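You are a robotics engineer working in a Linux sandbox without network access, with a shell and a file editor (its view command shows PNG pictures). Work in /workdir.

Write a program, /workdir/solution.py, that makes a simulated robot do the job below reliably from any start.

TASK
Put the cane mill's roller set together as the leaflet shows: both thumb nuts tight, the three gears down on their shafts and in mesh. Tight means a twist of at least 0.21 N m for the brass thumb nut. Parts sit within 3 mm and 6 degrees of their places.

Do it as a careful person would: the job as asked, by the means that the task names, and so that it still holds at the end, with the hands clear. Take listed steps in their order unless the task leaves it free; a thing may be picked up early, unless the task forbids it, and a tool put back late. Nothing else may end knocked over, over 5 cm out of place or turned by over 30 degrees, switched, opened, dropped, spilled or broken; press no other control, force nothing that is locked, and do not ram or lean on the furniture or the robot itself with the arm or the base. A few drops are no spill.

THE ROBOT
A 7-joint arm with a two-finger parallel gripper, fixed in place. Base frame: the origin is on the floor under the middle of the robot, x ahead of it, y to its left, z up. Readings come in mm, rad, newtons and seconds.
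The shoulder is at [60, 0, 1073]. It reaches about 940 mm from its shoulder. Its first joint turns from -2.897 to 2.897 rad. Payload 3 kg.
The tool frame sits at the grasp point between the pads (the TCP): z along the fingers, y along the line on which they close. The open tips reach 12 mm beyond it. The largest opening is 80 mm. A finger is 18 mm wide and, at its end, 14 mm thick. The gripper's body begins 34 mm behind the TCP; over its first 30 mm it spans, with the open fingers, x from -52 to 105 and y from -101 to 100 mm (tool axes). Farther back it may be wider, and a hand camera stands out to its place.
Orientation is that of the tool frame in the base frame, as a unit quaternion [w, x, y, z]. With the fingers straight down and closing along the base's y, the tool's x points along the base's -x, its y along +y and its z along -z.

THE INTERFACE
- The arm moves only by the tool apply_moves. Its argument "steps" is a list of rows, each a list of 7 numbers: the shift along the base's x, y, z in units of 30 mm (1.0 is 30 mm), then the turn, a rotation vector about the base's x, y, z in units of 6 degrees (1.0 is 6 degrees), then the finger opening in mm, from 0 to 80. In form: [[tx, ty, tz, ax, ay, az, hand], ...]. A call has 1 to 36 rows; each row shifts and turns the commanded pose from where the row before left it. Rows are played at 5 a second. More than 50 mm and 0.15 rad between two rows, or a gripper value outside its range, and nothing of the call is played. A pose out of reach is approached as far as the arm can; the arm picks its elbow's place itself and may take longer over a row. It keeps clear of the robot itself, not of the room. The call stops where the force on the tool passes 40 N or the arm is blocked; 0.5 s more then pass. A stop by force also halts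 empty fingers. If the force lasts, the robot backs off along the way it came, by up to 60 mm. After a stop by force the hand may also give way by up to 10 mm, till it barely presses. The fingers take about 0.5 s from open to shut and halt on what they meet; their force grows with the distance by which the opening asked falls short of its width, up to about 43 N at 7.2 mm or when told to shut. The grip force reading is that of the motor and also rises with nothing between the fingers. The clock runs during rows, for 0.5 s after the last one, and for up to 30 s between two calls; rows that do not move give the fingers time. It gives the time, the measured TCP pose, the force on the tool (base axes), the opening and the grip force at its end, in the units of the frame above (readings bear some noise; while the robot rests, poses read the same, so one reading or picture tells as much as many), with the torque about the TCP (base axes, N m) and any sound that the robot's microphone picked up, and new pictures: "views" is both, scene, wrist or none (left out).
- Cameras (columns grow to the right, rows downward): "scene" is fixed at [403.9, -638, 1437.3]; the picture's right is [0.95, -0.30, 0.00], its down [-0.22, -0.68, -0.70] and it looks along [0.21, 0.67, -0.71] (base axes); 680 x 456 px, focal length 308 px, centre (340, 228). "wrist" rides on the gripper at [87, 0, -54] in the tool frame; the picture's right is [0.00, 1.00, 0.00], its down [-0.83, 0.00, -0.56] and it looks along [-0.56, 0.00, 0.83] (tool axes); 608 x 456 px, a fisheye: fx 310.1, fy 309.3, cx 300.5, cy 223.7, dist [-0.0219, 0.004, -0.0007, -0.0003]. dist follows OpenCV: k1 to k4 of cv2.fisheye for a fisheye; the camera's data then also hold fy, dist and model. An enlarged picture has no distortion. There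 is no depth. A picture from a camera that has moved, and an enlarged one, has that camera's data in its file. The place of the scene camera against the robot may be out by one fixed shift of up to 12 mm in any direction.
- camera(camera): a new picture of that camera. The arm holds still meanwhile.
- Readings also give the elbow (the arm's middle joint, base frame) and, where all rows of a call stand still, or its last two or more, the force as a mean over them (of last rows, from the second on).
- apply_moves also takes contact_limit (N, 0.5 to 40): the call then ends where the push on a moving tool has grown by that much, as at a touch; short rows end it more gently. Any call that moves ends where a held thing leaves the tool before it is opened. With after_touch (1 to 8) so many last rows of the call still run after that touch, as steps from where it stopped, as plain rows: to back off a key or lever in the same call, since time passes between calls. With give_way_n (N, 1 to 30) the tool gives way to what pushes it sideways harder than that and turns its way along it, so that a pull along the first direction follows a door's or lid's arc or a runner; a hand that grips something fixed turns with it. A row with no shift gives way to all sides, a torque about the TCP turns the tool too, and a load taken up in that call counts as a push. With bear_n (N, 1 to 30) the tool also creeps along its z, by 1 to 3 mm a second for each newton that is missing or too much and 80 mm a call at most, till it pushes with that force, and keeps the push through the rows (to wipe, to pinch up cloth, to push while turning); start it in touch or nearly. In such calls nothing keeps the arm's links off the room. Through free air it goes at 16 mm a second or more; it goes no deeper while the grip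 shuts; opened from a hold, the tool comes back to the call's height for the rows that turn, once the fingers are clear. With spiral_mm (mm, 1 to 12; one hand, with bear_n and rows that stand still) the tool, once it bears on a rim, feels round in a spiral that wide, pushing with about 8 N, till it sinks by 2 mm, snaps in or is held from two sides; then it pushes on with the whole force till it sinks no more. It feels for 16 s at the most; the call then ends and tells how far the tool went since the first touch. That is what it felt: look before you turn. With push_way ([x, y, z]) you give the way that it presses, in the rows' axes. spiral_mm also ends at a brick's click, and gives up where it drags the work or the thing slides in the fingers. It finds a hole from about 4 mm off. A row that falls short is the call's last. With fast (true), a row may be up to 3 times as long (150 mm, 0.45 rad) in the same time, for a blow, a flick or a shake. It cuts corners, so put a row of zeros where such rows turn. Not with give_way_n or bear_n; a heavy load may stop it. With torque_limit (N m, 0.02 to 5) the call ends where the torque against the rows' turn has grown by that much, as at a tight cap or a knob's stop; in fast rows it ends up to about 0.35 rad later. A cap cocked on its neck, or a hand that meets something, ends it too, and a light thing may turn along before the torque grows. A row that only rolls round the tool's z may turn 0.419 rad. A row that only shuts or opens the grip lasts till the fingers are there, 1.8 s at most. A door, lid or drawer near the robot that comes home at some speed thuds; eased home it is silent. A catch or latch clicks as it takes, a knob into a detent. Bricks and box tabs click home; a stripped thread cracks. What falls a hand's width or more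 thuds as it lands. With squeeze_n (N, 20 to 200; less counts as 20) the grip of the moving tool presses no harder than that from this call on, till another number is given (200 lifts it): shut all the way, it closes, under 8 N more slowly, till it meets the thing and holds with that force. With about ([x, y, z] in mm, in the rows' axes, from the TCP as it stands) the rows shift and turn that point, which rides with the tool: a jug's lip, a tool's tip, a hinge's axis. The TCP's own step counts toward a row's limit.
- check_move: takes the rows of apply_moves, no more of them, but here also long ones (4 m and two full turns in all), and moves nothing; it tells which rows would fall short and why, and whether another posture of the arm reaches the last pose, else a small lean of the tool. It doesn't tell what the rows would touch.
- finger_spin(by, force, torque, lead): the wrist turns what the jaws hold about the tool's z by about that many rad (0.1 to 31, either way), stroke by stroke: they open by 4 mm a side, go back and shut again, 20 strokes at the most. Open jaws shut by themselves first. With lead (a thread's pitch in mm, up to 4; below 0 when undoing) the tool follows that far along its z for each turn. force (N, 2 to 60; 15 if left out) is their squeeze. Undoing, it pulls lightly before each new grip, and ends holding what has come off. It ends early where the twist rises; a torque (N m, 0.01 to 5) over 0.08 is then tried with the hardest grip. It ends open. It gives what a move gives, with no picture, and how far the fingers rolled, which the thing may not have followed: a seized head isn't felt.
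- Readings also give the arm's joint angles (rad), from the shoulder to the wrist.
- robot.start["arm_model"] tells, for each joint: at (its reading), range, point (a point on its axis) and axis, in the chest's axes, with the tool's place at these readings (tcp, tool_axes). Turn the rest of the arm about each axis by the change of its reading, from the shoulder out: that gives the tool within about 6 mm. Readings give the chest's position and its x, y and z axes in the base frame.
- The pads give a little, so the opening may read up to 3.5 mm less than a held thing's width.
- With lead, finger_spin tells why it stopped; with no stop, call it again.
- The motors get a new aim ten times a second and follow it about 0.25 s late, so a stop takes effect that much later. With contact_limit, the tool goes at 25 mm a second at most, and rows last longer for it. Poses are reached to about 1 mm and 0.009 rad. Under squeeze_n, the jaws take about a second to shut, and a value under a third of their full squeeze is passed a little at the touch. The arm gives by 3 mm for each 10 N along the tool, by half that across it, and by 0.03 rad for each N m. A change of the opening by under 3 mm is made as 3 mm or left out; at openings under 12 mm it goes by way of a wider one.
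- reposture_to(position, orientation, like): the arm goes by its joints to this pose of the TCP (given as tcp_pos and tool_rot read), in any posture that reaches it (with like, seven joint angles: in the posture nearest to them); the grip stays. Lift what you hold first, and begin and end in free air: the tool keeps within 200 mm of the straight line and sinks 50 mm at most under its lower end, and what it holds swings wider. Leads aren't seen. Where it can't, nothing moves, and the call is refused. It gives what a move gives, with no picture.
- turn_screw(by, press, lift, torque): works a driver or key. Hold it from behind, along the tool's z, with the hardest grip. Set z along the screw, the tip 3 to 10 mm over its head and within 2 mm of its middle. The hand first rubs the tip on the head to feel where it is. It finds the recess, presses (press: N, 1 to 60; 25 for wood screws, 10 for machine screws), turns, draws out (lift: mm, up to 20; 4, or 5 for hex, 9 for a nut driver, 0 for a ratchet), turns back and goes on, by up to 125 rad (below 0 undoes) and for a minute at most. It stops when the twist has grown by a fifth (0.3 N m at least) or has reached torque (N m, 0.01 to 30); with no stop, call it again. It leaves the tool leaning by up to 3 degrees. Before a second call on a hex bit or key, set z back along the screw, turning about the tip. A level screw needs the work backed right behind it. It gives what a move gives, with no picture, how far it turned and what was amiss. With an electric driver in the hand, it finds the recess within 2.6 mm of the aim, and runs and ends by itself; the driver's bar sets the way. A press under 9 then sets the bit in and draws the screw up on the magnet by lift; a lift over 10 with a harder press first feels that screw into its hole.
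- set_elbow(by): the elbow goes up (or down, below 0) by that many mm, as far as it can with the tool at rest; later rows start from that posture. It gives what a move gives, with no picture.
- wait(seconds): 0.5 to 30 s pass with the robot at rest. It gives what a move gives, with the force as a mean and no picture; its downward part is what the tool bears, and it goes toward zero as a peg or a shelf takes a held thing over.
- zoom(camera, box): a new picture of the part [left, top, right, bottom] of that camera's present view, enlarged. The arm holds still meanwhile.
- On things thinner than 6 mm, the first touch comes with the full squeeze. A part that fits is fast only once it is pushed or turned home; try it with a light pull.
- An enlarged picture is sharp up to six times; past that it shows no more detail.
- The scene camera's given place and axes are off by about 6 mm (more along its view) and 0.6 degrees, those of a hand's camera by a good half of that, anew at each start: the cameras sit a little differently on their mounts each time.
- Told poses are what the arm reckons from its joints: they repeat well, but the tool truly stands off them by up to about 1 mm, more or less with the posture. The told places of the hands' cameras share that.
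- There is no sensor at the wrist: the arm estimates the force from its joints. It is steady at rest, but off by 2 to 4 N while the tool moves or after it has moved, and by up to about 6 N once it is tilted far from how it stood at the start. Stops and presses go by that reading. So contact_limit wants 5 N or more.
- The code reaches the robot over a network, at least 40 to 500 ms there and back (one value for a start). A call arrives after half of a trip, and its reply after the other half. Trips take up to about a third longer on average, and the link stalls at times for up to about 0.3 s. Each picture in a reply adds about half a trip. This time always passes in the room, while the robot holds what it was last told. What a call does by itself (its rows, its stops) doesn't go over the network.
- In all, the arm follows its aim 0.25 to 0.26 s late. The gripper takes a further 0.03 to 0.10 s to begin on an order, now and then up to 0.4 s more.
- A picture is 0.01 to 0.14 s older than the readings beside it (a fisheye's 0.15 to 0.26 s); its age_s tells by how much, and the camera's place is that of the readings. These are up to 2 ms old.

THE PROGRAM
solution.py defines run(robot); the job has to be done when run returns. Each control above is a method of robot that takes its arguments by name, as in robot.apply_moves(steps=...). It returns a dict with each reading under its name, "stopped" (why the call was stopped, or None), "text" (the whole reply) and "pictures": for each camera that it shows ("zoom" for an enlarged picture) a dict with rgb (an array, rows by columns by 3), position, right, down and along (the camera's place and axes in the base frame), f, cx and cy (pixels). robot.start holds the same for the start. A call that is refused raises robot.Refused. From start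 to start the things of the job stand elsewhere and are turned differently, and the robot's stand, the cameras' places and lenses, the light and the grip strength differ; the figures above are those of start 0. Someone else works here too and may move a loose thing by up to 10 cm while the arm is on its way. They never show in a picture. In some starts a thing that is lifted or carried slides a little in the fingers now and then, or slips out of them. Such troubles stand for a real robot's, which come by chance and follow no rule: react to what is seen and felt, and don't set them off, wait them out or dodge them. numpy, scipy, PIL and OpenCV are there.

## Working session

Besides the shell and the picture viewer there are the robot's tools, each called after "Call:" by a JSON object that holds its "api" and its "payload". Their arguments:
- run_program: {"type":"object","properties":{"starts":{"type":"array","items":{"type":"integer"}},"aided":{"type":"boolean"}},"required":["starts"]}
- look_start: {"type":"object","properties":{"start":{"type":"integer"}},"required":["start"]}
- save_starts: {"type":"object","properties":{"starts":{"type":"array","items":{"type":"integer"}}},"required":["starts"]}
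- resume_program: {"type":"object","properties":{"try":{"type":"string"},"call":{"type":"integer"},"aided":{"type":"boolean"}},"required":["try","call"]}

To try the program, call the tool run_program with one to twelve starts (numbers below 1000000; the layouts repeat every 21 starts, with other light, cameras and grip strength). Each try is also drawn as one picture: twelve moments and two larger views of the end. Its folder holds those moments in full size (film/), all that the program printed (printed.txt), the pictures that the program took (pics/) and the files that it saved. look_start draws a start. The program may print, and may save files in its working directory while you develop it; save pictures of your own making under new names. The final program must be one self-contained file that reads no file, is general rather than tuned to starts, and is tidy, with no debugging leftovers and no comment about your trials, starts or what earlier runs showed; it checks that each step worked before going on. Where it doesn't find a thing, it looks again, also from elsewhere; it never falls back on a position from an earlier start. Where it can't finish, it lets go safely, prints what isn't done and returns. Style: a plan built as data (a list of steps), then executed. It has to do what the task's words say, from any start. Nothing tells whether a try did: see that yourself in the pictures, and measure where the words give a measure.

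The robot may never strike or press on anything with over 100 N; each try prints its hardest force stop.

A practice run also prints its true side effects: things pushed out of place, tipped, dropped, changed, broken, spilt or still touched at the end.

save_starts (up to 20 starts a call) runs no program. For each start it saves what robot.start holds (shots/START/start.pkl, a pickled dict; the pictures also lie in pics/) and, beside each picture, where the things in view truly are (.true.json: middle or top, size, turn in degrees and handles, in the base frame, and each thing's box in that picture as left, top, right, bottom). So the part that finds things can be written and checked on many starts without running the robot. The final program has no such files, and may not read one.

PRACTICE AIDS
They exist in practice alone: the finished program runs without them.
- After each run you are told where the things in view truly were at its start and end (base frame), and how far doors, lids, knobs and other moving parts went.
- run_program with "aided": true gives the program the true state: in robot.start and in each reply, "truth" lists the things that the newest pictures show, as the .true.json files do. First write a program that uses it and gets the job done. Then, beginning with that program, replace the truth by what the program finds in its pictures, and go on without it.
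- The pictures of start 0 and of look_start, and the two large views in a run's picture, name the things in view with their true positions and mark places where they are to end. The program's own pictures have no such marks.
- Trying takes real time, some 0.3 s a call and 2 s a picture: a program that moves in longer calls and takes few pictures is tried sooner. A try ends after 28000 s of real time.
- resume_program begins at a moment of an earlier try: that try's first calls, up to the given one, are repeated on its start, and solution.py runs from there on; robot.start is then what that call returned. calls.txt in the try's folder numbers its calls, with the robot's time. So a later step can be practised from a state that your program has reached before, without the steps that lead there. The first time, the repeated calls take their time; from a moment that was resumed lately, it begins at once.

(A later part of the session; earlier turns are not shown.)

```bash
cd /workdir && cat build.sh && wc -l src/* && cat src/10_head.py src/20_shapes.py
```

```text
#!/bin/bash
cd /workdir; cat src/[1-8]*.py "$@" > solution.py; python3 -c "import ast;ast.parse(open('solution.py').read())" && wc -l solution.py
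   100 src/10_head.py
   268 src/20_shapes.py
   271 src/30_vision.py
   179 src/40_find.py
   174 src/50_arm.py
   307 src/60_scene.py
   162 src/70_grips.py
   271 src/75_hand.py
   328 src/80_fitter.py
  2060 total
"""Assembles the cane mill's roller set in the order of its leaflet.

Every part is found by matching its edges in the hand camera's pictures, taken,
measured again in the fingers, and felt into its place.  Units: mm, rad, N.
"""
import functools
import itertools
from collections import namedtuple

import cv2
import numpy as np
from scipy.optimize import least_squares
from scipy.spatial.transform import Rotation

DEG = np.pi / 180
EX, EY, UP = np.eye(3)


class Trouble(Exception):
    """A step did not work out."""


# ---------------------------------------------------------------- poses

def turn(vector):
    return cv2.Rodrigues(np.asarray(vector, float))[0]


def turn_of(axes):
    return Rotation.from_matrix(axes).as_rotvec()


def pose(place=(0, 0, 0), axes=np.eye(3)):
    result = np.eye(4)
    result[:3, :3], result[:3, 3] = axes, place
    return result


def spun(angle, axis=UP):
    return pose(axes=turn(np.multiply(axis, angle)))


def flat(x, y, z, yaw=0.0):
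    return pose((x, y, z), turn((0, 0, yaw)))


def levelled(where):
    return flat(*where[:3, 3], heading(where[:3, 0]))


def shifted(start, by):
    return pose(start[:3, 3] + by, start[:3, :3])


def inverse(forward):
    return pose(-forward[:3, :3].T @ forward[:3, 3], forward[:3, :3].T)


def carry(where, points):
    return np.asarray(points, float) @ where[:3, :3].T + where[:3, 3]


def unit(vector):
    return vector / np.maximum(np.linalg.norm(vector, axis=-1, keepdims=True), 1e-9)


def heading(vector):
    return float(np.arctan2(vector[1], vector[0]))


def level(angle):
    return np.array([np.cos(angle), np.sin(angle), 0.0])


def wrap(angle, period=2 * np.pi):
    return (angle + period / 2) % period - period / 2


def tilt(where):
    return float(np.arccos(np.clip(where[2, 2], -1, 1)))


def apart(one, other):
    """Level distance between two poses."""
    return float(np.linalg.norm(one[:2, 3] - other[:2, 3]))


def swing(source, target):
    """The shortest rotation that takes one direction to another."""
    normal = np.cross(source, target)
    return turn(unit(normal) * np.arctan2(np.linalg.norm(normal), source @ target))


def span(half, step):
    count = int(round(half / step))
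    return np.arange(-count, count + 1) * step


def square_grid(half, step):
    return np.array([(x, y, 0.0) for x in span(half, step) for y in span(half, step)])


# ---------------------------------------------------------------- the parts' shapes

class Shape:
    """The edges and solids of a thing, in its own axes."""

    def __init__(self, name, period=None):
        self.name, self.period = name, period
        self.points = np.zeros((0, 3))
        self.tangents = np.zeros((0, 3))
        self.tubes, self.outlined, self.boxes, self.patches = [], [], [], []
        self.grain = None

    def add(self, points, tangents):
        self.points = np.vstack([self.points, points])
        self.tangents = np.vstack([self.tangents, unit(np.asarray(tangents, float))])
        return self

    def ring(self, radius, z, count, at=(0, 0)):
        angle = np.arange(count) * 2 * np.pi / count
        cos, sin = np.cos(angle), np.sin(angle)
        return self.add(np.c_[at[0] + radius * cos, at[1] + radius * sin, np.full(count, z)],
                        np.c_[-sin, cos, np.zeros(count)])

    def line(self, start, end, count):
        start, end = np.array(start, float), np.array(end, float)
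        share = (np.arange(count) + 1) / (count + 1)
        return self.add(start + np.outer(share, end - start), np.tile(end - start, (count, 1)))

    def rectangle(self, half_x, half_y, z, counts, at=(0, 0)):
        x, y = at
        for side in (-1, 1):
            self.line((x - half_x, y + side * half_y, z), (x + half_x, y + side * half_y, z), counts[0])
            self.line((x + side * half_x, y - half_y, z), (x + side * half_x, y + half_y, z), counts[1])
        return self

    def tube(self, radius, low, high, outline=0, at=(0, 0)):
        self.tubes.append((np.array(at, float), radius, low, high))
        if outline:
            self.outlined.append((np.array(at, float), radius, np.linspace(low, high, outline + 2)[1:-1]))
        return self

    def box(self, low, high):
        self.boxes.append((np.array(low, float), np.array(high, float)))
        return self

    def patch(self, colour, xs, ys, zs):
        self.patches.append((colour, np.array(list(itertools.product(xs, ys, zs)), float)))
        return self

    def round_patch(self, colour, radius, z, middles=((0, 0),)):
        points = [(*at, z) + radius * level(angle) for at in middles for angle in np.arange(8) * np.pi / 4]
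        self.patches.append((colour, np.array(points)))
        return self

    def hides(self, points, eye, slack=-0.45):
        """Which points the solids hide from the eye, both in the shape's axes."""
        ray = eye - points
        ray = np.where(np.abs(ray) < 1e-6, 1e-6, ray)
        hidden = np.zeros(len(points), bool)
        for low, high in self.boxes:
            a, b = (low - slack - points) / ray, (high + slack - points) / ray
            hidden |= np.maximum(np.minimum(a, b).max(1), 0) < np.minimum(np.maximum(a, b).min(1), 1)
        square = (ray[:, :2] ** 2).sum(1)
        for at, radius, low, high in self.tubes:
            offset = points[:, :2] - at
            middle = -(offset * ray[:, :2]).sum(1) / square
            half = np.sqrt(np.maximum(middle ** 2 - ((offset ** 2).sum(1) - (radius + slack) ** 2) / square, 0))
            a, b = (low - slack - points[:, 2]) / ray[:, 2], (high + slack - points[:, 2]) / ray[:, 2]
            enter = np.maximum(np.maximum(middle - half, np.minimum(a, b)), 0)
            hidden |= enter < np.minimum(np.minimum(middle + half, np.maximum(a, b)), 1)
        return hidden

    def gap(self, points):
        """Distance of points, in the shape's axes, from its solids."""
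        gaps = [np.linalg.norm(np.maximum(np.maximum(low - points, points - high), 0), axis=1)
                for low, high in self.boxes]
        for at, radius, low, high in self.tubes:
            across = np.linalg.norm(points[:, :2] - at, axis=1) - radius
            along = np.maximum(low - points[:, 2], points[:, 2] - high)
            gaps.append(np.hypot(np.maximum(across, 0), np.maximum(along, 0)))
        return np.min(gaps, axis=0)

    def cloud(self):
        return self.skin(8)

    def middle(self):
        return (self.cloud.min(0) + self.cloud.max(0)) / 2

    def size(self):
        """How far the solids reach from the middle."""
        return float(np.linalg.norm(self.cloud - self.middle, axis=1).max())

    def skin(self, spacing):
        """Points all over the solids."""
        def steps(low, high):
            return np.linspace(low, high, int(np.ceil((high - low) / spacing)) + 1)
        clouds = []
        for low, high in self.boxes:
            grid = np.array(list(itertools.product(*map(steps, low, high))))
            clouds.append(grid[((grid == low) | (grid == high)).any(1)])
        for at, radius, low, high in self.tubes:
            rim = [radius * level(arc / radius) for arc in steps(0, 2 * np.pi * radius)]
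            clouds += [np.add(rim, (*at, z)) for z in steps(low, high)]
        return np.vstack(clouds)

    def edges(self, where, eye):
        """The edge points and their directions that show from the eye, in the base frame."""
        eye = carry(inverse(where), eye)
        points, tangents = [self.points], [self.tangents]
        for at, radius, heights in self.outlined:
            toward = eye[:2] - at
            if np.linalg.norm(toward) > 1.3 * radius:
                spread = np.arccos(radius / np.linalg.norm(toward))
                for side in (-spread, spread):
                    rim = at + radius * level(heading(toward) + side)[:2]
                    points.append(np.c_[np.tile(rim, (len(heights), 1)), heights])
                    tangents.append(np.tile(UP, (len(heights), 1)))
        points, tangents = np.vstack(points), np.vstack(tangents)
        shown = ~self.hides(points, eye)
        return carry(where, points[shown]), tangents[shown] @ where[:3, :3].T


# The frame's axes: x through its posts, z = 0 on the table.
POSTS = ((90, 0), (-90, 0))
SHAFTS = ((0, 20), (36, -16), (-36, -16))
BASE_TOP, BEARING_TOP, POST_TOP, STUD_TOP = 20.0, 33.0, 108.2, 121.2
ROLLER_FOOT = 22.3
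JOURNAL, BARREL_TOP, ROUND_TOP, ROLLER_LENGTH = 12.0, 81.0, 101.0, 119.0
PLATE_THICK, TAB_Y, TAB_TOP = 6.0, -49.0, 30.0
BUSH_BODY, BUSH_HEIGHT = 6.0, 14.0
NUT_HEIGHT = 17.5
GEAR_THICK, GEAR_HEIGHT = 12.0, 22.0
TRAY_FLOOR, TRAY_RIM = 4.0, 16.0


def frame_shape():
    shape = Shape('frame', 2 * np.pi).box((-110, -60, 0), (110, 62, BASE_TOP))
    for at in SHAFTS:
        shape.ring(13.9, BEARING_TOP - 0.2, 36, at).ring(7.45, BEARING_TOP, 20, at)
        shape.tube(14, BASE_TOP, BEARING_TOP - 0.2, at=at)
    for at in POSTS:
        shape.ring(9, POST_TOP, 28, at).tube(9, BASE_TOP, POST_TOP, 8, at)
        shape.ring(3.1, STUD_TOP, 10, at).tube(3.8, POST_TOP, STUD_TOP - 0.8, at=at)
    return shape.patch('green', span(102, 34), (-52, 54), [BASE_TOP]).round_patch('brass', 11, BEARING_TOP, SHAFTS)


def roller_shape(name, radius, rim, fluted):
    shape = Shape(name, np.pi / 2)
    shape.radius, shape.grain = radius, Shape('barrel').tube(radius - 0.4, JOURNAL, BARREL_TOP)
    for z in np.linspace(JOURNAL + 7, BARREL_TOP - 7, 8):
        shape.grain.ring(radius - 0.8, z, 15)
    if fluted:
        shape.grain.tangents[:] = UP
    shape.tube(radius - 0.4, JOURNAL, BARREL_TOP, 16).ring(rim, BARREL_TOP, 48).ring(rim, JOURNAL, 32)
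    shape.tube(7, 0, JOURNAL, 3).ring(6.7, 0, 12)
    shape.tube(7, BARREL_TOP, ROUND_TOP, 6).ring(7, ROUND_TOP, 12)
    shape.box((-5, -5, ROUND_TOP), (5, 5, ROLLER_LENGTH - 1.5))
    shape.rectangle(3.45, 3.45, ROLLER_LENGTH, (3, 3)).rectangle(5, 5, ROLLER_LENGTH - 1.5, (4, 4))
    for x, y in itertools.product((-5, 5), repeat=2):
        shape.line((x, y, ROUND_TOP), (x, y, ROLLER_LENGTH - 1.5), 5)
    return shape


def plate_shape():
    shape = Shape('bearing plate', 2 * np.pi)
    shape.box((-108, -54, 0), (108, 50, PLATE_THICK)).box((-18, -54, PLATE_THICK), (18, -44, TAB_TOP))
    shape.rectangle(107.85, 51.8, PLATE_THICK, (26, 13), (0, -2)).rectangle(18, 5, TAB_TOP - 0.4, (6, 2), (0, TAB_Y))
    for at in SHAFTS:
        shape.ring(11.9, PLATE_THICK, 28, at)
    for at in POSTS:
        shape.ring(4.6, PLATE_THICK, 18, at)
    return shape.patch('green', span(100, 25), (-38, 42), [PLATE_THICK])


def bush_shape():
    shape = Shape('bush').tube(11.5, 0, BUSH_BODY, 2).tube(16, BUSH_BODY, BUSH_HEIGHT - 0.4, 4)
    shape.round_patch('brass', 11, BUSH_HEIGHT / 2).ring(11.2, 0, 32).ring(7.85, 0, 24)
    return shape.ring(15.8, BUSH_HEIGHT - 0.1, 44).ring(7.85, BUSH_HEIGHT, 28).ring(15.9, BUSH_BODY + 0.1, 36)


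def nut_shape():
    shape = Shape('thumb nut').tube(10, 0, 5).tube(14.8, 5, NUT_HEIGHT - 0.5, 5)
    shape.round_patch('brass', 9, NUT_HEIGHT / 2).ring(9.7, 0, 28).ring(4.1, 0, 14)
    return shape.ring(14.0, NUT_HEIGHT, 56).ring(14.6, 5.2, 24)


def gear_shape(name, teeth, root, tip):
    shape = Shape(name, np.pi / 2).tube(tip, 0, GEAR_THICK).tube(12, GEAR_THICK, GEAR_HEIGHT - 0.6)
    shape.teeth, shape.radius = teeth, tip
    shape.round_patch('dark', root - 2, GEAR_THICK).ring(11.5, GEAR_HEIGHT, 24)
    shape.rectangle(5.43, 5.43, GEAR_HEIGHT, (6, 6)).rectangle(5.43, 5.43, 0, (6, 6))
    for face, angle in itertools.product((0 * UP, GEAR_THICK * UP), np.arange(teeth) * 2 * np.pi / teeth):
        out, side, between = level(angle), level(angle + np.pi / 2), angle + np.pi / teeth
        shape.add([tip * out + face, root * level(between) + face], [side, level(between + np.pi / 2)])
        for flank in (-side, side):
            shape.add([(root + 2.5) * out + 2.45 * flank + face, (tip - 1.5) * out + 1.55 * flank + face],
                      [out, out - 0.4 * flank])
    return shape


def tray_shape(name, rings=(), rails=()):
    shape = Shape(name, 2 * np.pi)
    for side in (-1, 1):
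        shape.line((-125, side * 154.5, 15), (125, side * 154.5, 15), 28)
        shape.line((side * 139.5, -140, 15), (side * 139.5, 140, 15), 30)
        shape.box((-139, side * 152 - 2.5, 0), (139, side * 152 + 2.5, TRAY_RIM - 1))
        shape.box((side * 137 - 2.5, -154, 0), (side * 137 + 2.5, 154, TRAY_RIM - 1))
    for at in rings:
        shape.tube(19.5, TRAY_FLOOR, 17, at=at).ring(19.3, 17, 20, at).ring(8, 17, 10, at)
    for x in rails:
        shape.box((x - 5, 20, TRAY_FLOOR), (x + 5, 120, TRAY_RIM)).rectangle(5, 50, TRAY_RIM, (2, 20), (x, 70))
    shape.grain = shape
    return shape


def leaflet_shape():
    """The leaflet in the axes of its lower edge, with y leading behind it."""
    shape = Shape('leaflet', 2 * np.pi).line((-210, 0, 1), (210, 0, 1), 40)
    for x in (-210, 210):
        shape.line((x, 0, 1), (x, 134, 265), 24)
    for low in range(0, 265, 14):
        shape.box((-210, low * 134 / 265 + 1, low), (210, 195, low + 14))
    return shape


def corner_shape():
    """The table's front corner at the wall: x runs along the front edge to the right, y to the back."""
    shape = Shape('table corner', 2 * np.pi).line((0, 0, 0), (700, 0, 0), 50).line((0, 0, 0), (0, 450, 0), 60)
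    return shape.patch('red', [0], span(200, 50) + 150, (15, 40))


@functools.cache
def finger_shape(opening):
    """Both fingers in the tool's axes, with the edges of their tips that face the camera."""
    shape = Shape('fingers')
    for side in (-1, 1):
        inner, seam, outer = side * (opening / 2 + np.array([0, 9.3, 14]))
        shape.line((9, inner, 9.3), (9, outer, 9.3), 14).line((9, seam, -6), (9, seam, 9), 8)
        for half, near, far, back, front in ((9, 0, 14, -7, 12), (10.5, 2, 19, -18, -7), (10.5, 7, 27, -36, -18)):
            near, far = sorted((side * (opening / 2 + near), side * (opening / 2 + far)))
            shape.box((-half, near, back), (half, far, front))
    return shape


FRAME, PLATE, BUSH, NUT = frame_shape(), plate_shape(), bush_shape(), nut_shape()
LEAFLET, CORNER = leaflet_shape(), corner_shape()
TRAYS = (tray_shape('roller tray', rings=((-60, 75), (60, 90), (60, -20))), tray_shape('gear tray', rails=(-65, 65)))
TRAY_BOTTOM = Shape('tray bottom').box((-138, -153, 0), (138, 153, TRAY_FLOOR))
LARGE_ROLLER = roller_shape('large roller', 27.0, 26.2, fluted=True)
SMALL_ROLLER = roller_shape('small roller', 21.0, 20.3, fluted=False)
LARGE_GEAR = gear_shape('large gear', 16, 24.5, 32.3)
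SMALL_GEAR = gear_shape('small gear', 12, 17.2, 25.0)
ROLLERS, GEARS = (LARGE_ROLLER, SMALL_ROLLER), (LARGE_GEAR, SMALL_GEAR)
SMALL_PARTS = (BUSH, NUT, *GEARS)
PALM = Shape('palm').box((-21, -103, -105), (21, 103, -34))
HAND = Shape('hand').box((-23, -105, -105), (23, 105, -32)).box((-54, -19, -82), (-23, 19, -40))
HAND.box((23, -18, -96), (108, 18, -33)).tube(90, -140, -102).tube(60, -260, -140)
HAND_SKIN = HAND.skin(8)


@functools.cache
def finger_skin(opening):
    return finger_shape(opening).skin(4)
```

```bash
cd /workdir && cat src/30_vision.py src/40_find.py
```

```text
# ---------------------------------------------------------------- pictures and edge matching

HAND_CAMERA = pose((87, 0, -54), np.array([[0, 1, 0], [-0.8269, 0, -0.5623], [-0.5623, 0, 0.8269]]).T)


class View:
    """An enlarged picture of the hand camera.  `mount` holds how that sits off its told place."""

    def __init__(self, picture, mount, tool, opening):
        self.rgb = np.ascontiguousarray(picture['rgb'])
        self.height, self.width = self.rgb.shape[:2]
        self.focal, self.centre = float(picture['f']), np.array([picture['cx'], picture['cy']]) - 0.5
        self.mount, self.tool, self.fingers = mount, tool, finger_shape(round(opening, 1))
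        self.hand = [(self.fingers, tool), (PALM, tool)]
        self.fields, self.extents, self.placed = {}, {}, (None, None)

    @property
    def camera(self):
        if self.placed[0] != tuple(self.mount):
            self.placed = tuple(self.mount), self.tool @ HAND_CAMERA @ pose(self.mount[:3], turn(self.mount[3:]))
        return self.placed[1]

    @property
    def eye(self):
        return self.camera[:3, 3]

    def project(self, points):
        local = (points - self.eye) @ self.camera[:3, :3]
        return local[..., :2] / np.maximum(local[..., 2:], 1e-3) * self.focal + self.centre

    def spread(self, points, shifts):
        """Columns and rows of all points under all shifts."""
        lens = np.array([[self.focal, 0, 0], [0, self.focal, 0], [*self.centre, 1]])
        fixed, moved = ((part @ self.camera[:3, :3] @ lens).T.astype(np.float32) for part in (points - self.eye, shifts))
        column, row, depth = (fixed[k] + moved[k, :, None] for k in range(3))
        depth = np.maximum(depth, 1)
        return column / depth, row / depth

    def scale(self, point):
        """Pixels to the millimetre at a point."""
        return self.focal / max(np.linalg.norm(point - self.eye), 1.0)

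    def shows(self, points, blockers=(), border=4):
        """Which points lie in the picture, clear of the hand and of the (shape, pose) blockers."""
        pixels = self.project(points)
        shown = (pixels > border).all(1) & (pixels < (self.width - border, self.height - border)).all(1)
        low, high = pixels.min(0, initial=1e9), pixels.max(0, initial=-1e9)
        for shape, where in [*blockers, *self.hand]:
            near, far = self.extent(shape, where)
            if (low < far).all() and (high > near).all():
                back = inverse(where)
                shown &= ~shape.hides(carry(back, points), carry(back, self.eye), 1.0)
        return shown

    def extent(self, shape, where):
        """The corners of the part of the picture that a thing covers."""
        key = shape, where.tobytes()
        if key not in self.extents:
            pixels = self.project(carry(where, shape.cloud))
            self.extents[key] = pixels.min(0) - 25, pixels.max(0) + 25
        return self.extents[key]

    @functools.lru_cache(maxsize=9)
    def tones(self):
        return cv2.GaussianBlur(np.sqrt(self.rgb.astype(np.float32) / 255), (0, 0), 0.9)

    def paint(self, colour):
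        """A map of where the picture is green, brass, red or dark."""
        if colour not in self.fields:
            tones = np.log(cv2.GaussianBlur(self.tones(), (0, 0), 1.0) + 0.02)
            red, green, blue = cv2.split(tones)
            mask = {'green': (green - red > 0.05) & (green - blue > 0.10),
                    'brass': (green - blue > 0.22) & (red - green > -0.03),
                    'red': (red - green > 0.33) & (green - blue < 0.1),
                    'dark': green < np.percentile(green[::8, ::8], 85) - 0.12}[colour]
            self.fields[colour] = mask.astype(np.uint8)
        return self.fields[colour]

    def field(self, blur):
        """Direction of the edges as (cos, sin) of twice their normal's angle, faded where they are faint."""
        blur = float(np.clip(2 ** (round(2 * np.log2(max(blur, 0.1))) / 2), 0.7, 11.3))
        if blur not in self.fields:
            tones = cv2.GaussianBlur(self.tones(), (0, 0), 0.4 * blur)
            across, down = (cv2.Sobel(tones, cv2.CV_32F, *way) / 8 for way in ((1, 0), (0, 1)))
            tensor = np.dstack([(across * across).sum(2), (down * down).sum(2), (across * down).sum(2)])
            xx, yy, xy = cv2.split(cv2.GaussianBlur(tensor, (0, 0), 0.7 * blur))
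            total = xx + yy + cv2.GaussianBlur(xx + yy, (0, 0), 4 * blur) * 0.25 + (0.008 / np.sqrt(blur)) ** 2
            self.fields[blur] = as_bytes(np.dstack([xx - yy, 2 * xy]) / total[..., None])
        return self.fields[blur]

    def grain(self):
        """Like `field`, for the finest lines however faint."""
        if 'grain' not in self.fields:
            grey = self.tones().mean(2)
            grey = grey - cv2.GaussianBlur(grey, (0, 0), 2.5)
            across, down = (cv2.Sobel(grey, cv2.CV_32F, *way) / 8 for way in ((1, 0), (0, 1)))
            xx, yy, xy = cv2.split(cv2.GaussianBlur(np.dstack([across ** 2, down ** 2, across * down]), (0, 0), 2))
            ways = np.dstack([xx - yy, 2 * xy]) / (xx + yy + 1e-6)[..., None]
            self.fields['grain'] = as_bytes(cv2.GaussianBlur(ways, (0, 0), 2))
        return self.fields['grain']

    def normals(self, points, tangents):
        pixels = self.project(points)
        along = unit(self.project(points + 0.1 * tangents) - pixels)
        return pixels, np.stack([-along[..., 1], along[..., 0]], -1)

    def edge_offsets(self, pixels, normals, reach):
        """How far along each normal the best edge of that direction lies, and whether there is one."""
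        steps = span(reach + 1.5, 0.5)
        line = pixels[:, None] + normals[:, None] * steps[None, :, None]
        aside = normals[:, None, ::-1] * (1, -1)
        left, right = (sample(self.tones(), line + side * aside) for side in (-1, 1))
        profile = (left + right) / 2
        rise = np.linalg.norm(profile[:, 2:] - profile[:, :-2], axis=2)
        skew = np.linalg.norm(right - left, axis=2)[:, 1:-1] / 2
        steps = steps[1:-1]
        peak = (rise[:, 1:-1] >= rise[:, :-2]) & (rise[:, 1:-1] > rise[:, 2:]) & (rise > 1.8 * skew)[:, 1:-1]
        merit = np.sqrt(rise[:, 1:-1]) * np.exp(-0.5 * (steps[1:-1] / reach) ** 2) * peak
        row, best = np.arange(len(pixels)), merit.argmax(1) + 1
        before, top, after = (rise[row, best + k] for k in (-1, 0, 1))
        exact = steps[best] + 0.25 * (before - after) / np.minimum(before - 2 * top + after, -1e-6)
        return exact, peak[row, best - 1] & (top > 0.007)


def as_bytes(values):
    """Values from -1 to 1, packed round 128."""
    return (128.5 + 127 * values).astype(np.uint8)


def sample(image, pixels):
    pixels = np.clip(pixels, -1e4, 1e4).astype(np.float32)
    return cv2.remap(image, pixels[..., 0], pixels[..., 1], cv2.INTER_LINEAR)


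def painted(views, points, colour, shifts=np.zeros((1, 3)), blockers=()):
    """Under each shift, the share of the points in view that have the colour."""
    hits, count = np.zeros(len(shifts)), 0
    for view in views:
        shown = points[view.shows(points, blockers)]
        if len(shown):
            hits += cv2.remap(view.paint(colour), *view.spread(shown, shifts), cv2.INTER_LINEAR).sum(1)
            count += len(shown)
    return hits / max(count, 1)


def agreement(shape, views, start, shifts, step, blockers, of_grain=False):
    """Under each shift, how well the directions of the shape's edges agree with the pictures."""
    total, count = np.zeros(len(shifts)), 0
    for view in views:
        points, tangents = (part[::1 + (step > 3)] for part in shape.edges(start, view.eye))
        shown = view.shows(points, blockers)
        if shown.sum() >= 8:
            _, normals = view.normals(points[shown], tangents[shown])
            field = view.grain() if of_grain else view.field(0.6 * step * view.scale(start[:3, 3]))
            found = cv2.remap(field, *view.spread(points[shown], shifts), cv2.INTER_LINEAR, borderValue=(128, 128))
            wanted = np.c_[normals[:, 0] ** 2 - normals[:, 1] ** 2, 2 * normals[:, 0] * normals[:, 1]] / 127
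            total += (found.reshape(len(shifts), -1) - np.float32(128)) @ wanted.ravel().astype(np.float32)
            count += shown.sum() + 0.2 * (~shown).sum()
    return total / max(count, 1)


def scan(shape, views, starts, shifts, step, blockers=()):
    """Scores of all start poses (rows) under all shifts (columns)."""
    scores = np.zeros((len(starts), len(shifts)))
    for row, start in enumerate(starts):
        scores[row] = agreement(shape, views, start, shifts, step, blockers)
        if shape.grain and step > 2:
            scores[row] = 0.7 * scores[row] + 0.3 * agreement(shape.grain, views, start, shifts, step, blockers, True)
        for colour, points in shape.patches if step > 3 else ():
            scores[row] -= 0.5 * (1 - painted(views, carry(start, points), colour, shifts, blockers))
    return scores


def best_of(shape, views, starts, shifts, step, blockers=()):
    scores = scan(shape, views, starts, shifts, step, blockers)
    row, column = np.unravel_index(scores.argmax(), scores.shape)
    return shifted(starts[row], shifts[column]), scores[row, column]


Match = namedtuple('Match', 'pose share count')
FREE = (20, 20, 20, 0.5, 0.5, 0.5)
ANY_LEVEL = (20, 20, 20, 0.002, 0.002, 0.5)
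UPRIGHT = (20, 20, 3, 0.002, 0.002, 0.5)
ON_LEVEL = (20, 20, 1.0, 0.002, 0.002, 0.5)
RESTING = (20, 20, 0.1, 0.0005, 0.0005, 0.5)


def edge_equations(shape, where, view, reach, blockers):
    """For each edge point in view: its place, the direction in which it is measured, and its miss in mm."""
    points, tangents = shape.edges(where, view.eye)
    shown = view.shows(points, blockers)
    points, tangents = points[shown], tangents[shown]
    if len(points) < 4:
        return None
    pixels, normals = view.normals(points, tangents)
    offsets, found = view.edge_offsets(pixels, normals, max(1.5, reach * view.scale(where[:3, 3])))
    slope = np.stack([((view.project(points + 0.1 * axis) - pixels) * normals).sum(1) for axis in np.eye(3)], 1) * 10
    size = np.linalg.norm(slope, axis=1)
    return points, slope / size[:, None], np.where(found, offsets / size, 1e3), 1 / np.median(size)


def fit(shape, start, views, freedom=ON_LEVEL, reach=2.0, blockers=(), axes=np.eye(3), of_fingers=()):
    """Moves a pose till the shape's edges lie on those of the pictures.

    `freedom` tells how far it may be off along and about `axes`.  Given views of
    the fingers, the camera's mount is adjusted as well.
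    """
    where, moved = start.copy(), np.zeros(6)
    mount = of_fingers[0].mount if of_fingers else None
    stiffness = 1 / np.r_[freedom, (5, 5, 5, 0.007, 0.007, 0.007) if mount is not None else (1e-6,) * 6] ** 2
    share, count = 0.0, 0
    for window in [*np.geomspace(max(reach, 0.6), 0.6, 6), 0.6, 0.5]:
        normal, pull, hits, count = np.diag(stiffness), np.zeros(12), 0, 0
        pull[:6] -= stiffness[:6] * moved
        if mount is not None:
            pull[6:] -= stiffness[6:] * mount
        for view in [*views, *of_fingers]:
            own = view in of_fingers
            equations = edge_equations(*((view.fingers, view.tool) if own else (shape, where)), view, window, blockers)
            if equations is None:
                continue
            points, slope, miss, pixel = equations
            camera = view.camera
            rows = np.hstack([slope @ axes, np.cross(points - where[:3, 3], slope) @ axes,
                              -slope @ camera[:3, :3], -np.cross(points - camera[:3, 3], slope) @ camera[:3, :3]])
            if own:
                rows[:, :6] = 0
            blur = max(0.5 * window, 0.7 * pixel)
            weight = (miss < 999) / (1 + (miss / blur) ** 2) ** 2 / (0.25 if own else max(0.5, 1.5 * pixel)) ** 2
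            normal += rows.T @ (rows * weight[:, None])
            pull += rows.T @ (weight * miss)
            hits += (np.abs(miss) < max(0.45, pixel)).sum()
            count += len(miss)
        change = np.linalg.solve(normal, pull)
        moved += change[:6]
        where = pose(where[:3, 3] + axes @ change[:3], turn(axes @ change[3:6]) @ where[:3, :3])
        if mount is not None:
            mount += change[6:]
        share = hits / max(count, 1)
    return Match(where, share, count)


def turns_of(shape, where, half, step):
    """The pose turned about its own axis, unless the shape is round."""
    if shape.period is None:
        return [where]
    return [where @ spun(angle) for angle in span(min(half, shape.period / 2), step)]


def rocks_of(shape, where, half, step):
    """The pose tipped to all sides about the shape's middle."""
    return [where @ pose(shape.middle) @ pose(axes=turn(way)) @ pose(-shape.middle) for way in square_grid(half, step)]


def locate(shape, guess, views, within=6.0, yaw=0.1, freedom=ON_LEVEL, blockers=(), heights=(0,), rock=0.0):
    """Searches round a guess and fits the best candidate."""
    size = np.linalg.norm(shape.points[:, :2], axis=1).max()
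    step = max(1.0, within / (4 if rock else 12))
    while True:
        heights = span(within, step) if rock else heights
        shifts = np.vstack([square_grid(within, step) + height * UP for height in heights])
        turning = min(1.3 * step / size, 6 * DEG)
        if rock:
            guess, _ = best_of(shape, views, rocks_of(shape, guess, rock, rock / 2), shifts, step, blockers)
        guess, _ = best_of(shape, views, turns_of(shape, guess, yaw, turning), shifts, step, blockers)
        if step == 1.0:
            return fit(shape, guess, views, freedom, 1.5, blockers)
        within, step, heights, rock = 2 * step, max(1.0, step / 2.5), (0,), rock / 2.5
        yaw = yaw if size < 40 else 2 * turning


# ---------------------------------------------------------------- finding things on the table

def spots_with(colour, views, spots, height, within):
    """The spots near which the colour shows at that height in at least half of the views of them."""
    hits, count = np.zeros(len(spots)), np.zeros(len(spots))
    points = spots + height * UP
    for view in views:
        shown = np.flatnonzero(view.shows(points))
        column, row = (part.astype(int) for part in view.spread(points[shown], square_grid(within, within)))
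        hits[shown] += view.paint(colour)[row.clip(0, view.height - 1), column.clip(0, view.width - 1)].max(0)
        count[shown] += 1
    return spots[(hits > 0) & (2 * hits >= count)]


def views_of(views, point, count=3):
    """The views that show a point best."""
    column = point + np.outer((0, 40), UP)
    for border in (70, 30, 4):
        chosen = [view for view in views if view.shows(column, border=border).all()]
        if len(chosen) >= min(2, count):
            break
    return sorted(chosen, key=lambda view: -view.scale(point))[:count]


def hunt(shape, rests, views, spots, step, count, blockers=(), eyes=3):
    """The likeliest poses of a shape that lies in one of the `rests` on one of the spots."""
    scores, choices = np.full(len(spots), -1.0), np.zeros(len(spots), int)
    _, tiles = np.unique(np.floor(spots[:, :2] / (24 * step)), axis=0, return_inverse=True)
    for tile in np.unique(tiles):
        inside = np.flatnonzero(tiles.ravel() == tile)
        middle = spots[inside].mean(0)
        seen = views_of(views, middle, eyes)
        if seen:
            table = scan(shape, seen, [shifted(rest, middle) for rest in rests], spots[inside] - middle, step, blockers)
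            scores[inside], choices[inside] = table.max(0), table.argmax(0)
    found = []
    while len(found) < count and scores.size and scores.max() > 0:
        best = scores.argmax()
        found.append((shifted(rests[choices[best]], spots[best]), scores[best]))
        scores[np.linalg.norm(spots - spots[best], axis=1) < max(20, 4 * step)] = -1
    return found


def all_round(count, start=np.eye(4), period=2 * np.pi):
    return [spun(angle) @ start for angle in np.arange(count) * period / count]


def spots_near(middle, reach, step):
    grid = square_grid(reach, step)
    return grid[np.linalg.norm(grid, axis=1) <= reach] + middle


def frame_in(views, spots):
    guesses = hunt(FRAME, all_round(72), views, spots_with('green', views, spots, BASE_TOP, 20), 5, 3)
    matches = [locate(FRAME, guess @ turned, views_of(views, guess[:3, 3], 1), 25, 0.1, ANY_LEVEL, heights=(-12, 0, 12))
               for guess, _ in guesses for turned in (np.eye(4), spun(np.pi))]
    return max((match for match in matches if match.share > 0.62 and match.count > 150),
               key=lambda match: match.share, default=None)


def fit_mount(frame, views, of_fingers):
    """Adjusts the camera's mount till the views agree on the frame and on the fingertips."""
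    mount, points = views[0].mount, FRAME.points[::9]
    marks = [view.project(carry(locate(FRAME, frame, [view], 20, 0.05, ANY_LEVEL).pose, points)) for view in views]

    def misses(values):
        mount[:] = values[4:]
        placed = carry(flat(*values[:4]), points)
        return np.concatenate([(view.project(placed) - mark).ravel() / view.scale(values[:3])
                               for view, mark in zip(views, marks)] + [mount / (4, 4, 4, 0.006, 0.006, 0.006)])

    values = least_squares(misses, np.r_[frame[:3, 3], heading(frame[:3, 0]), mount], loss='soft_l1').x
    depths = span(7, 0.5)
    scores = sum(scan(view.fingers, [view], [view.tool], np.outer(depths, view.tool[:3, 2]), 0.8) for view in of_fingers)
    depth = depths[scores.argmax()]
    mount[:] = values[4:] - np.r_[depth * HAND_CAMERA[2, :3], 0, 0, 0]
    frame = shifted(flat(*values[:4]), depth * UP)
    for reach in (2.5, 1):
        match = fit(FRAME, frame, views, ANY_LEVEL, reach, of_fingers=of_fingers)
        frame = match.pose
    return match


# Where a search starts from and how finely, how far the part may lie off that, and how much its merit is to be doubted.
Rest = namedtuple('Rest', 'poses step colour freedom rock doubt', defaults=(UPRIGHT, 0, 0))


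def tipped(shape, angle, height, ways=1):
    """Poses of a shape that is tipped over by an angle, in so many directions, with its lowest point at a height."""
    turns = all_round(4, period=2 * np.pi / shape.teeth) if shape in GEARS else [np.eye(4)]
    start = spun(angle * DEG, EY) @ pose(-shape.middle)
    start = shifted(start, (height - carry(start, shape.cloud)[:, 2].min()) * UP)
    return [way @ turned for way in all_round(ways, start) for turned in turns]


@functools.cache
def rests_of(shape):
    """The ways in which a part may rest on the table or in a tray: first the usual one, then aslant or tipped over."""
    if shape is PLATE:
        return [Rest(all_round(60, pose((0, 0, 12))), 8, 'green', (20, 20, 8, 0.08, 0.08, 0.5), 8 * DEG)]
    if shape in ROLLERS:
        lying = [turned for lean, rise in ((88, 6), (103, 6), (82, 17)) for turned in all_round(
            30, pose((0, 0, shape.radius + rise)) @ spun(lean * DEG, EY) @ pose(-shape.middle))]
        return [Rest([pose((0, 0, 2))], 3.5, None), Rest(lying, 4, None, FREE, 12 * DEG)]
    step, colour = (2.5, 'dark') if shape in GEARS else (2, 'brass')
    return [Rest(tipped(shape, 0, 3), step, colour),
            Rest(tipped(shape, 180, 3), step, colour, doubt=0.02),
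            Rest(tipped(shape, 0, 7) + tipped(shape, 180, 7), step, colour, FREE, 36 * DEG, 0.13),
            Rest([start for angle in (55, 90, 125) for start in tipped(shape, angle, 3, 12)], step, colour, FREE, 24 * DEG, 0.13)]


def reversals(shape, where):
    """A pose, and the pose end for end if the shape then looks much the same."""
    if shape is PLATE:
        return [where, where @ spun(np.pi)]
    if shape in ROLLERS and tilt(where) > 45 * DEG:
        return [where, where @ pose((0, 0, JOURNAL + BARREL_TOP)) @ spun(np.pi, EY)]
    return [where]


def merit(shape, match, views, blockers, least=30):
    """How well a fitted pose explains the pictures, from 0 to 1; 0 if too few of its edge points show."""
    if match.count < least:
        return 0.0
    steps = (1, 2.5) if shape.grain else (1,)
    scores = [scan(shape, views, [match.pose], np.zeros((1, 3)), step, blockers)[0, 0] for step in steps]
    return float(match.share + np.mean(scores)) / 2


def doubt_of(shape, rest, where, views, table):
    """What speaks against an unusual pose.  It has to touch the ground, and edge on it would fit any two lines."""
    foot = carry(where, shape.cloud)[:, 2].min() - table
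    facing = max(abs(unit(view.eye - where[:3, 3]) @ where[:3, 2]) for view in views)
    return rest.doubt if not rest.doubt or -3 < foot < TRAY_FLOOR + 3 and facing > 0.3 else 1.0


def sightings(shape, rest, views, spots, count, blockers):
    """The fitted poses of a shape's likeliest places, each with its merit."""
    if rest.colour:
        spots = spots_with(rest.colour, views, spots, carry(rest.poses[0], shape.middle)[2], shape.size / 8)
    found = []
    for guess, _ in hunt(shape, rest.poses, views, spots, rest.step, count, blockers, 1 if rest.freedom is FREE else 3):
        seen = views_of(views, carry(guess, shape.middle))
        for start in reversals(shape, guess):
            match = locate(shape, start, seen, rest.step * (3.5 if rest.rock else 2), 0.1 if shape is PLATE else np.pi,
                           rest.freedom, blockers, rock=rest.rock)
            doubt = doubt_of(shape, rest, match.pose, seen, spots[0, 2])
            found.append((merit(shape, match, seen, blockers) - doubt, shape, match.pose))
    return found


def readings(shape, last, views, within, blockers, table):
    """The fitted poses of a shape near the pose that it had last, each with its merit in the newest view.

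    A small part may have come to rest in any of its ways.
    """
    rests = rests_of(shape)
    starts = [(rests[-1 if tilt(last) > 45 * DEG else 0], last)]
    if shape in SMALL_PARTS:
        starts = [(rests[-1]._replace(rock=12 * DEG), last)]
        spot = np.r_[carry(last, shape.middle)[:2], carry(last, shape.cloud)[:, 2].min() - 3]
        for rest in rests:
            poses = [shifted(start, spot) for start in rest.poses]
            starts.append((rest, best_of(shape, views, poses, square_grid(within, 2), 2.5, blockers)[0]))
    found = []
    for rest, start in starts:
        match = locate(shape, start, views, within, 0.15 if shape is PLATE else np.pi, rest.freedom, blockers,
                       rock=rest.rock * (1 if rest.doubt else 0.5))
        doubt = doubt_of(shape, rest, match.pose, views, table)
        found.append((merit(shape, match, views[-1:], blockers) - doubt, shape, match.pose))
    return found


def overlap(one, other):
    """Whether two (shape, pose) things would fill the same space."""
    return any((shape.gap(carry(inverse(where) @ there, inside.cloud)) < 1).mean() > 0.15
               for (shape, where), (inside, there) in ((one, other), (other, one)))
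```

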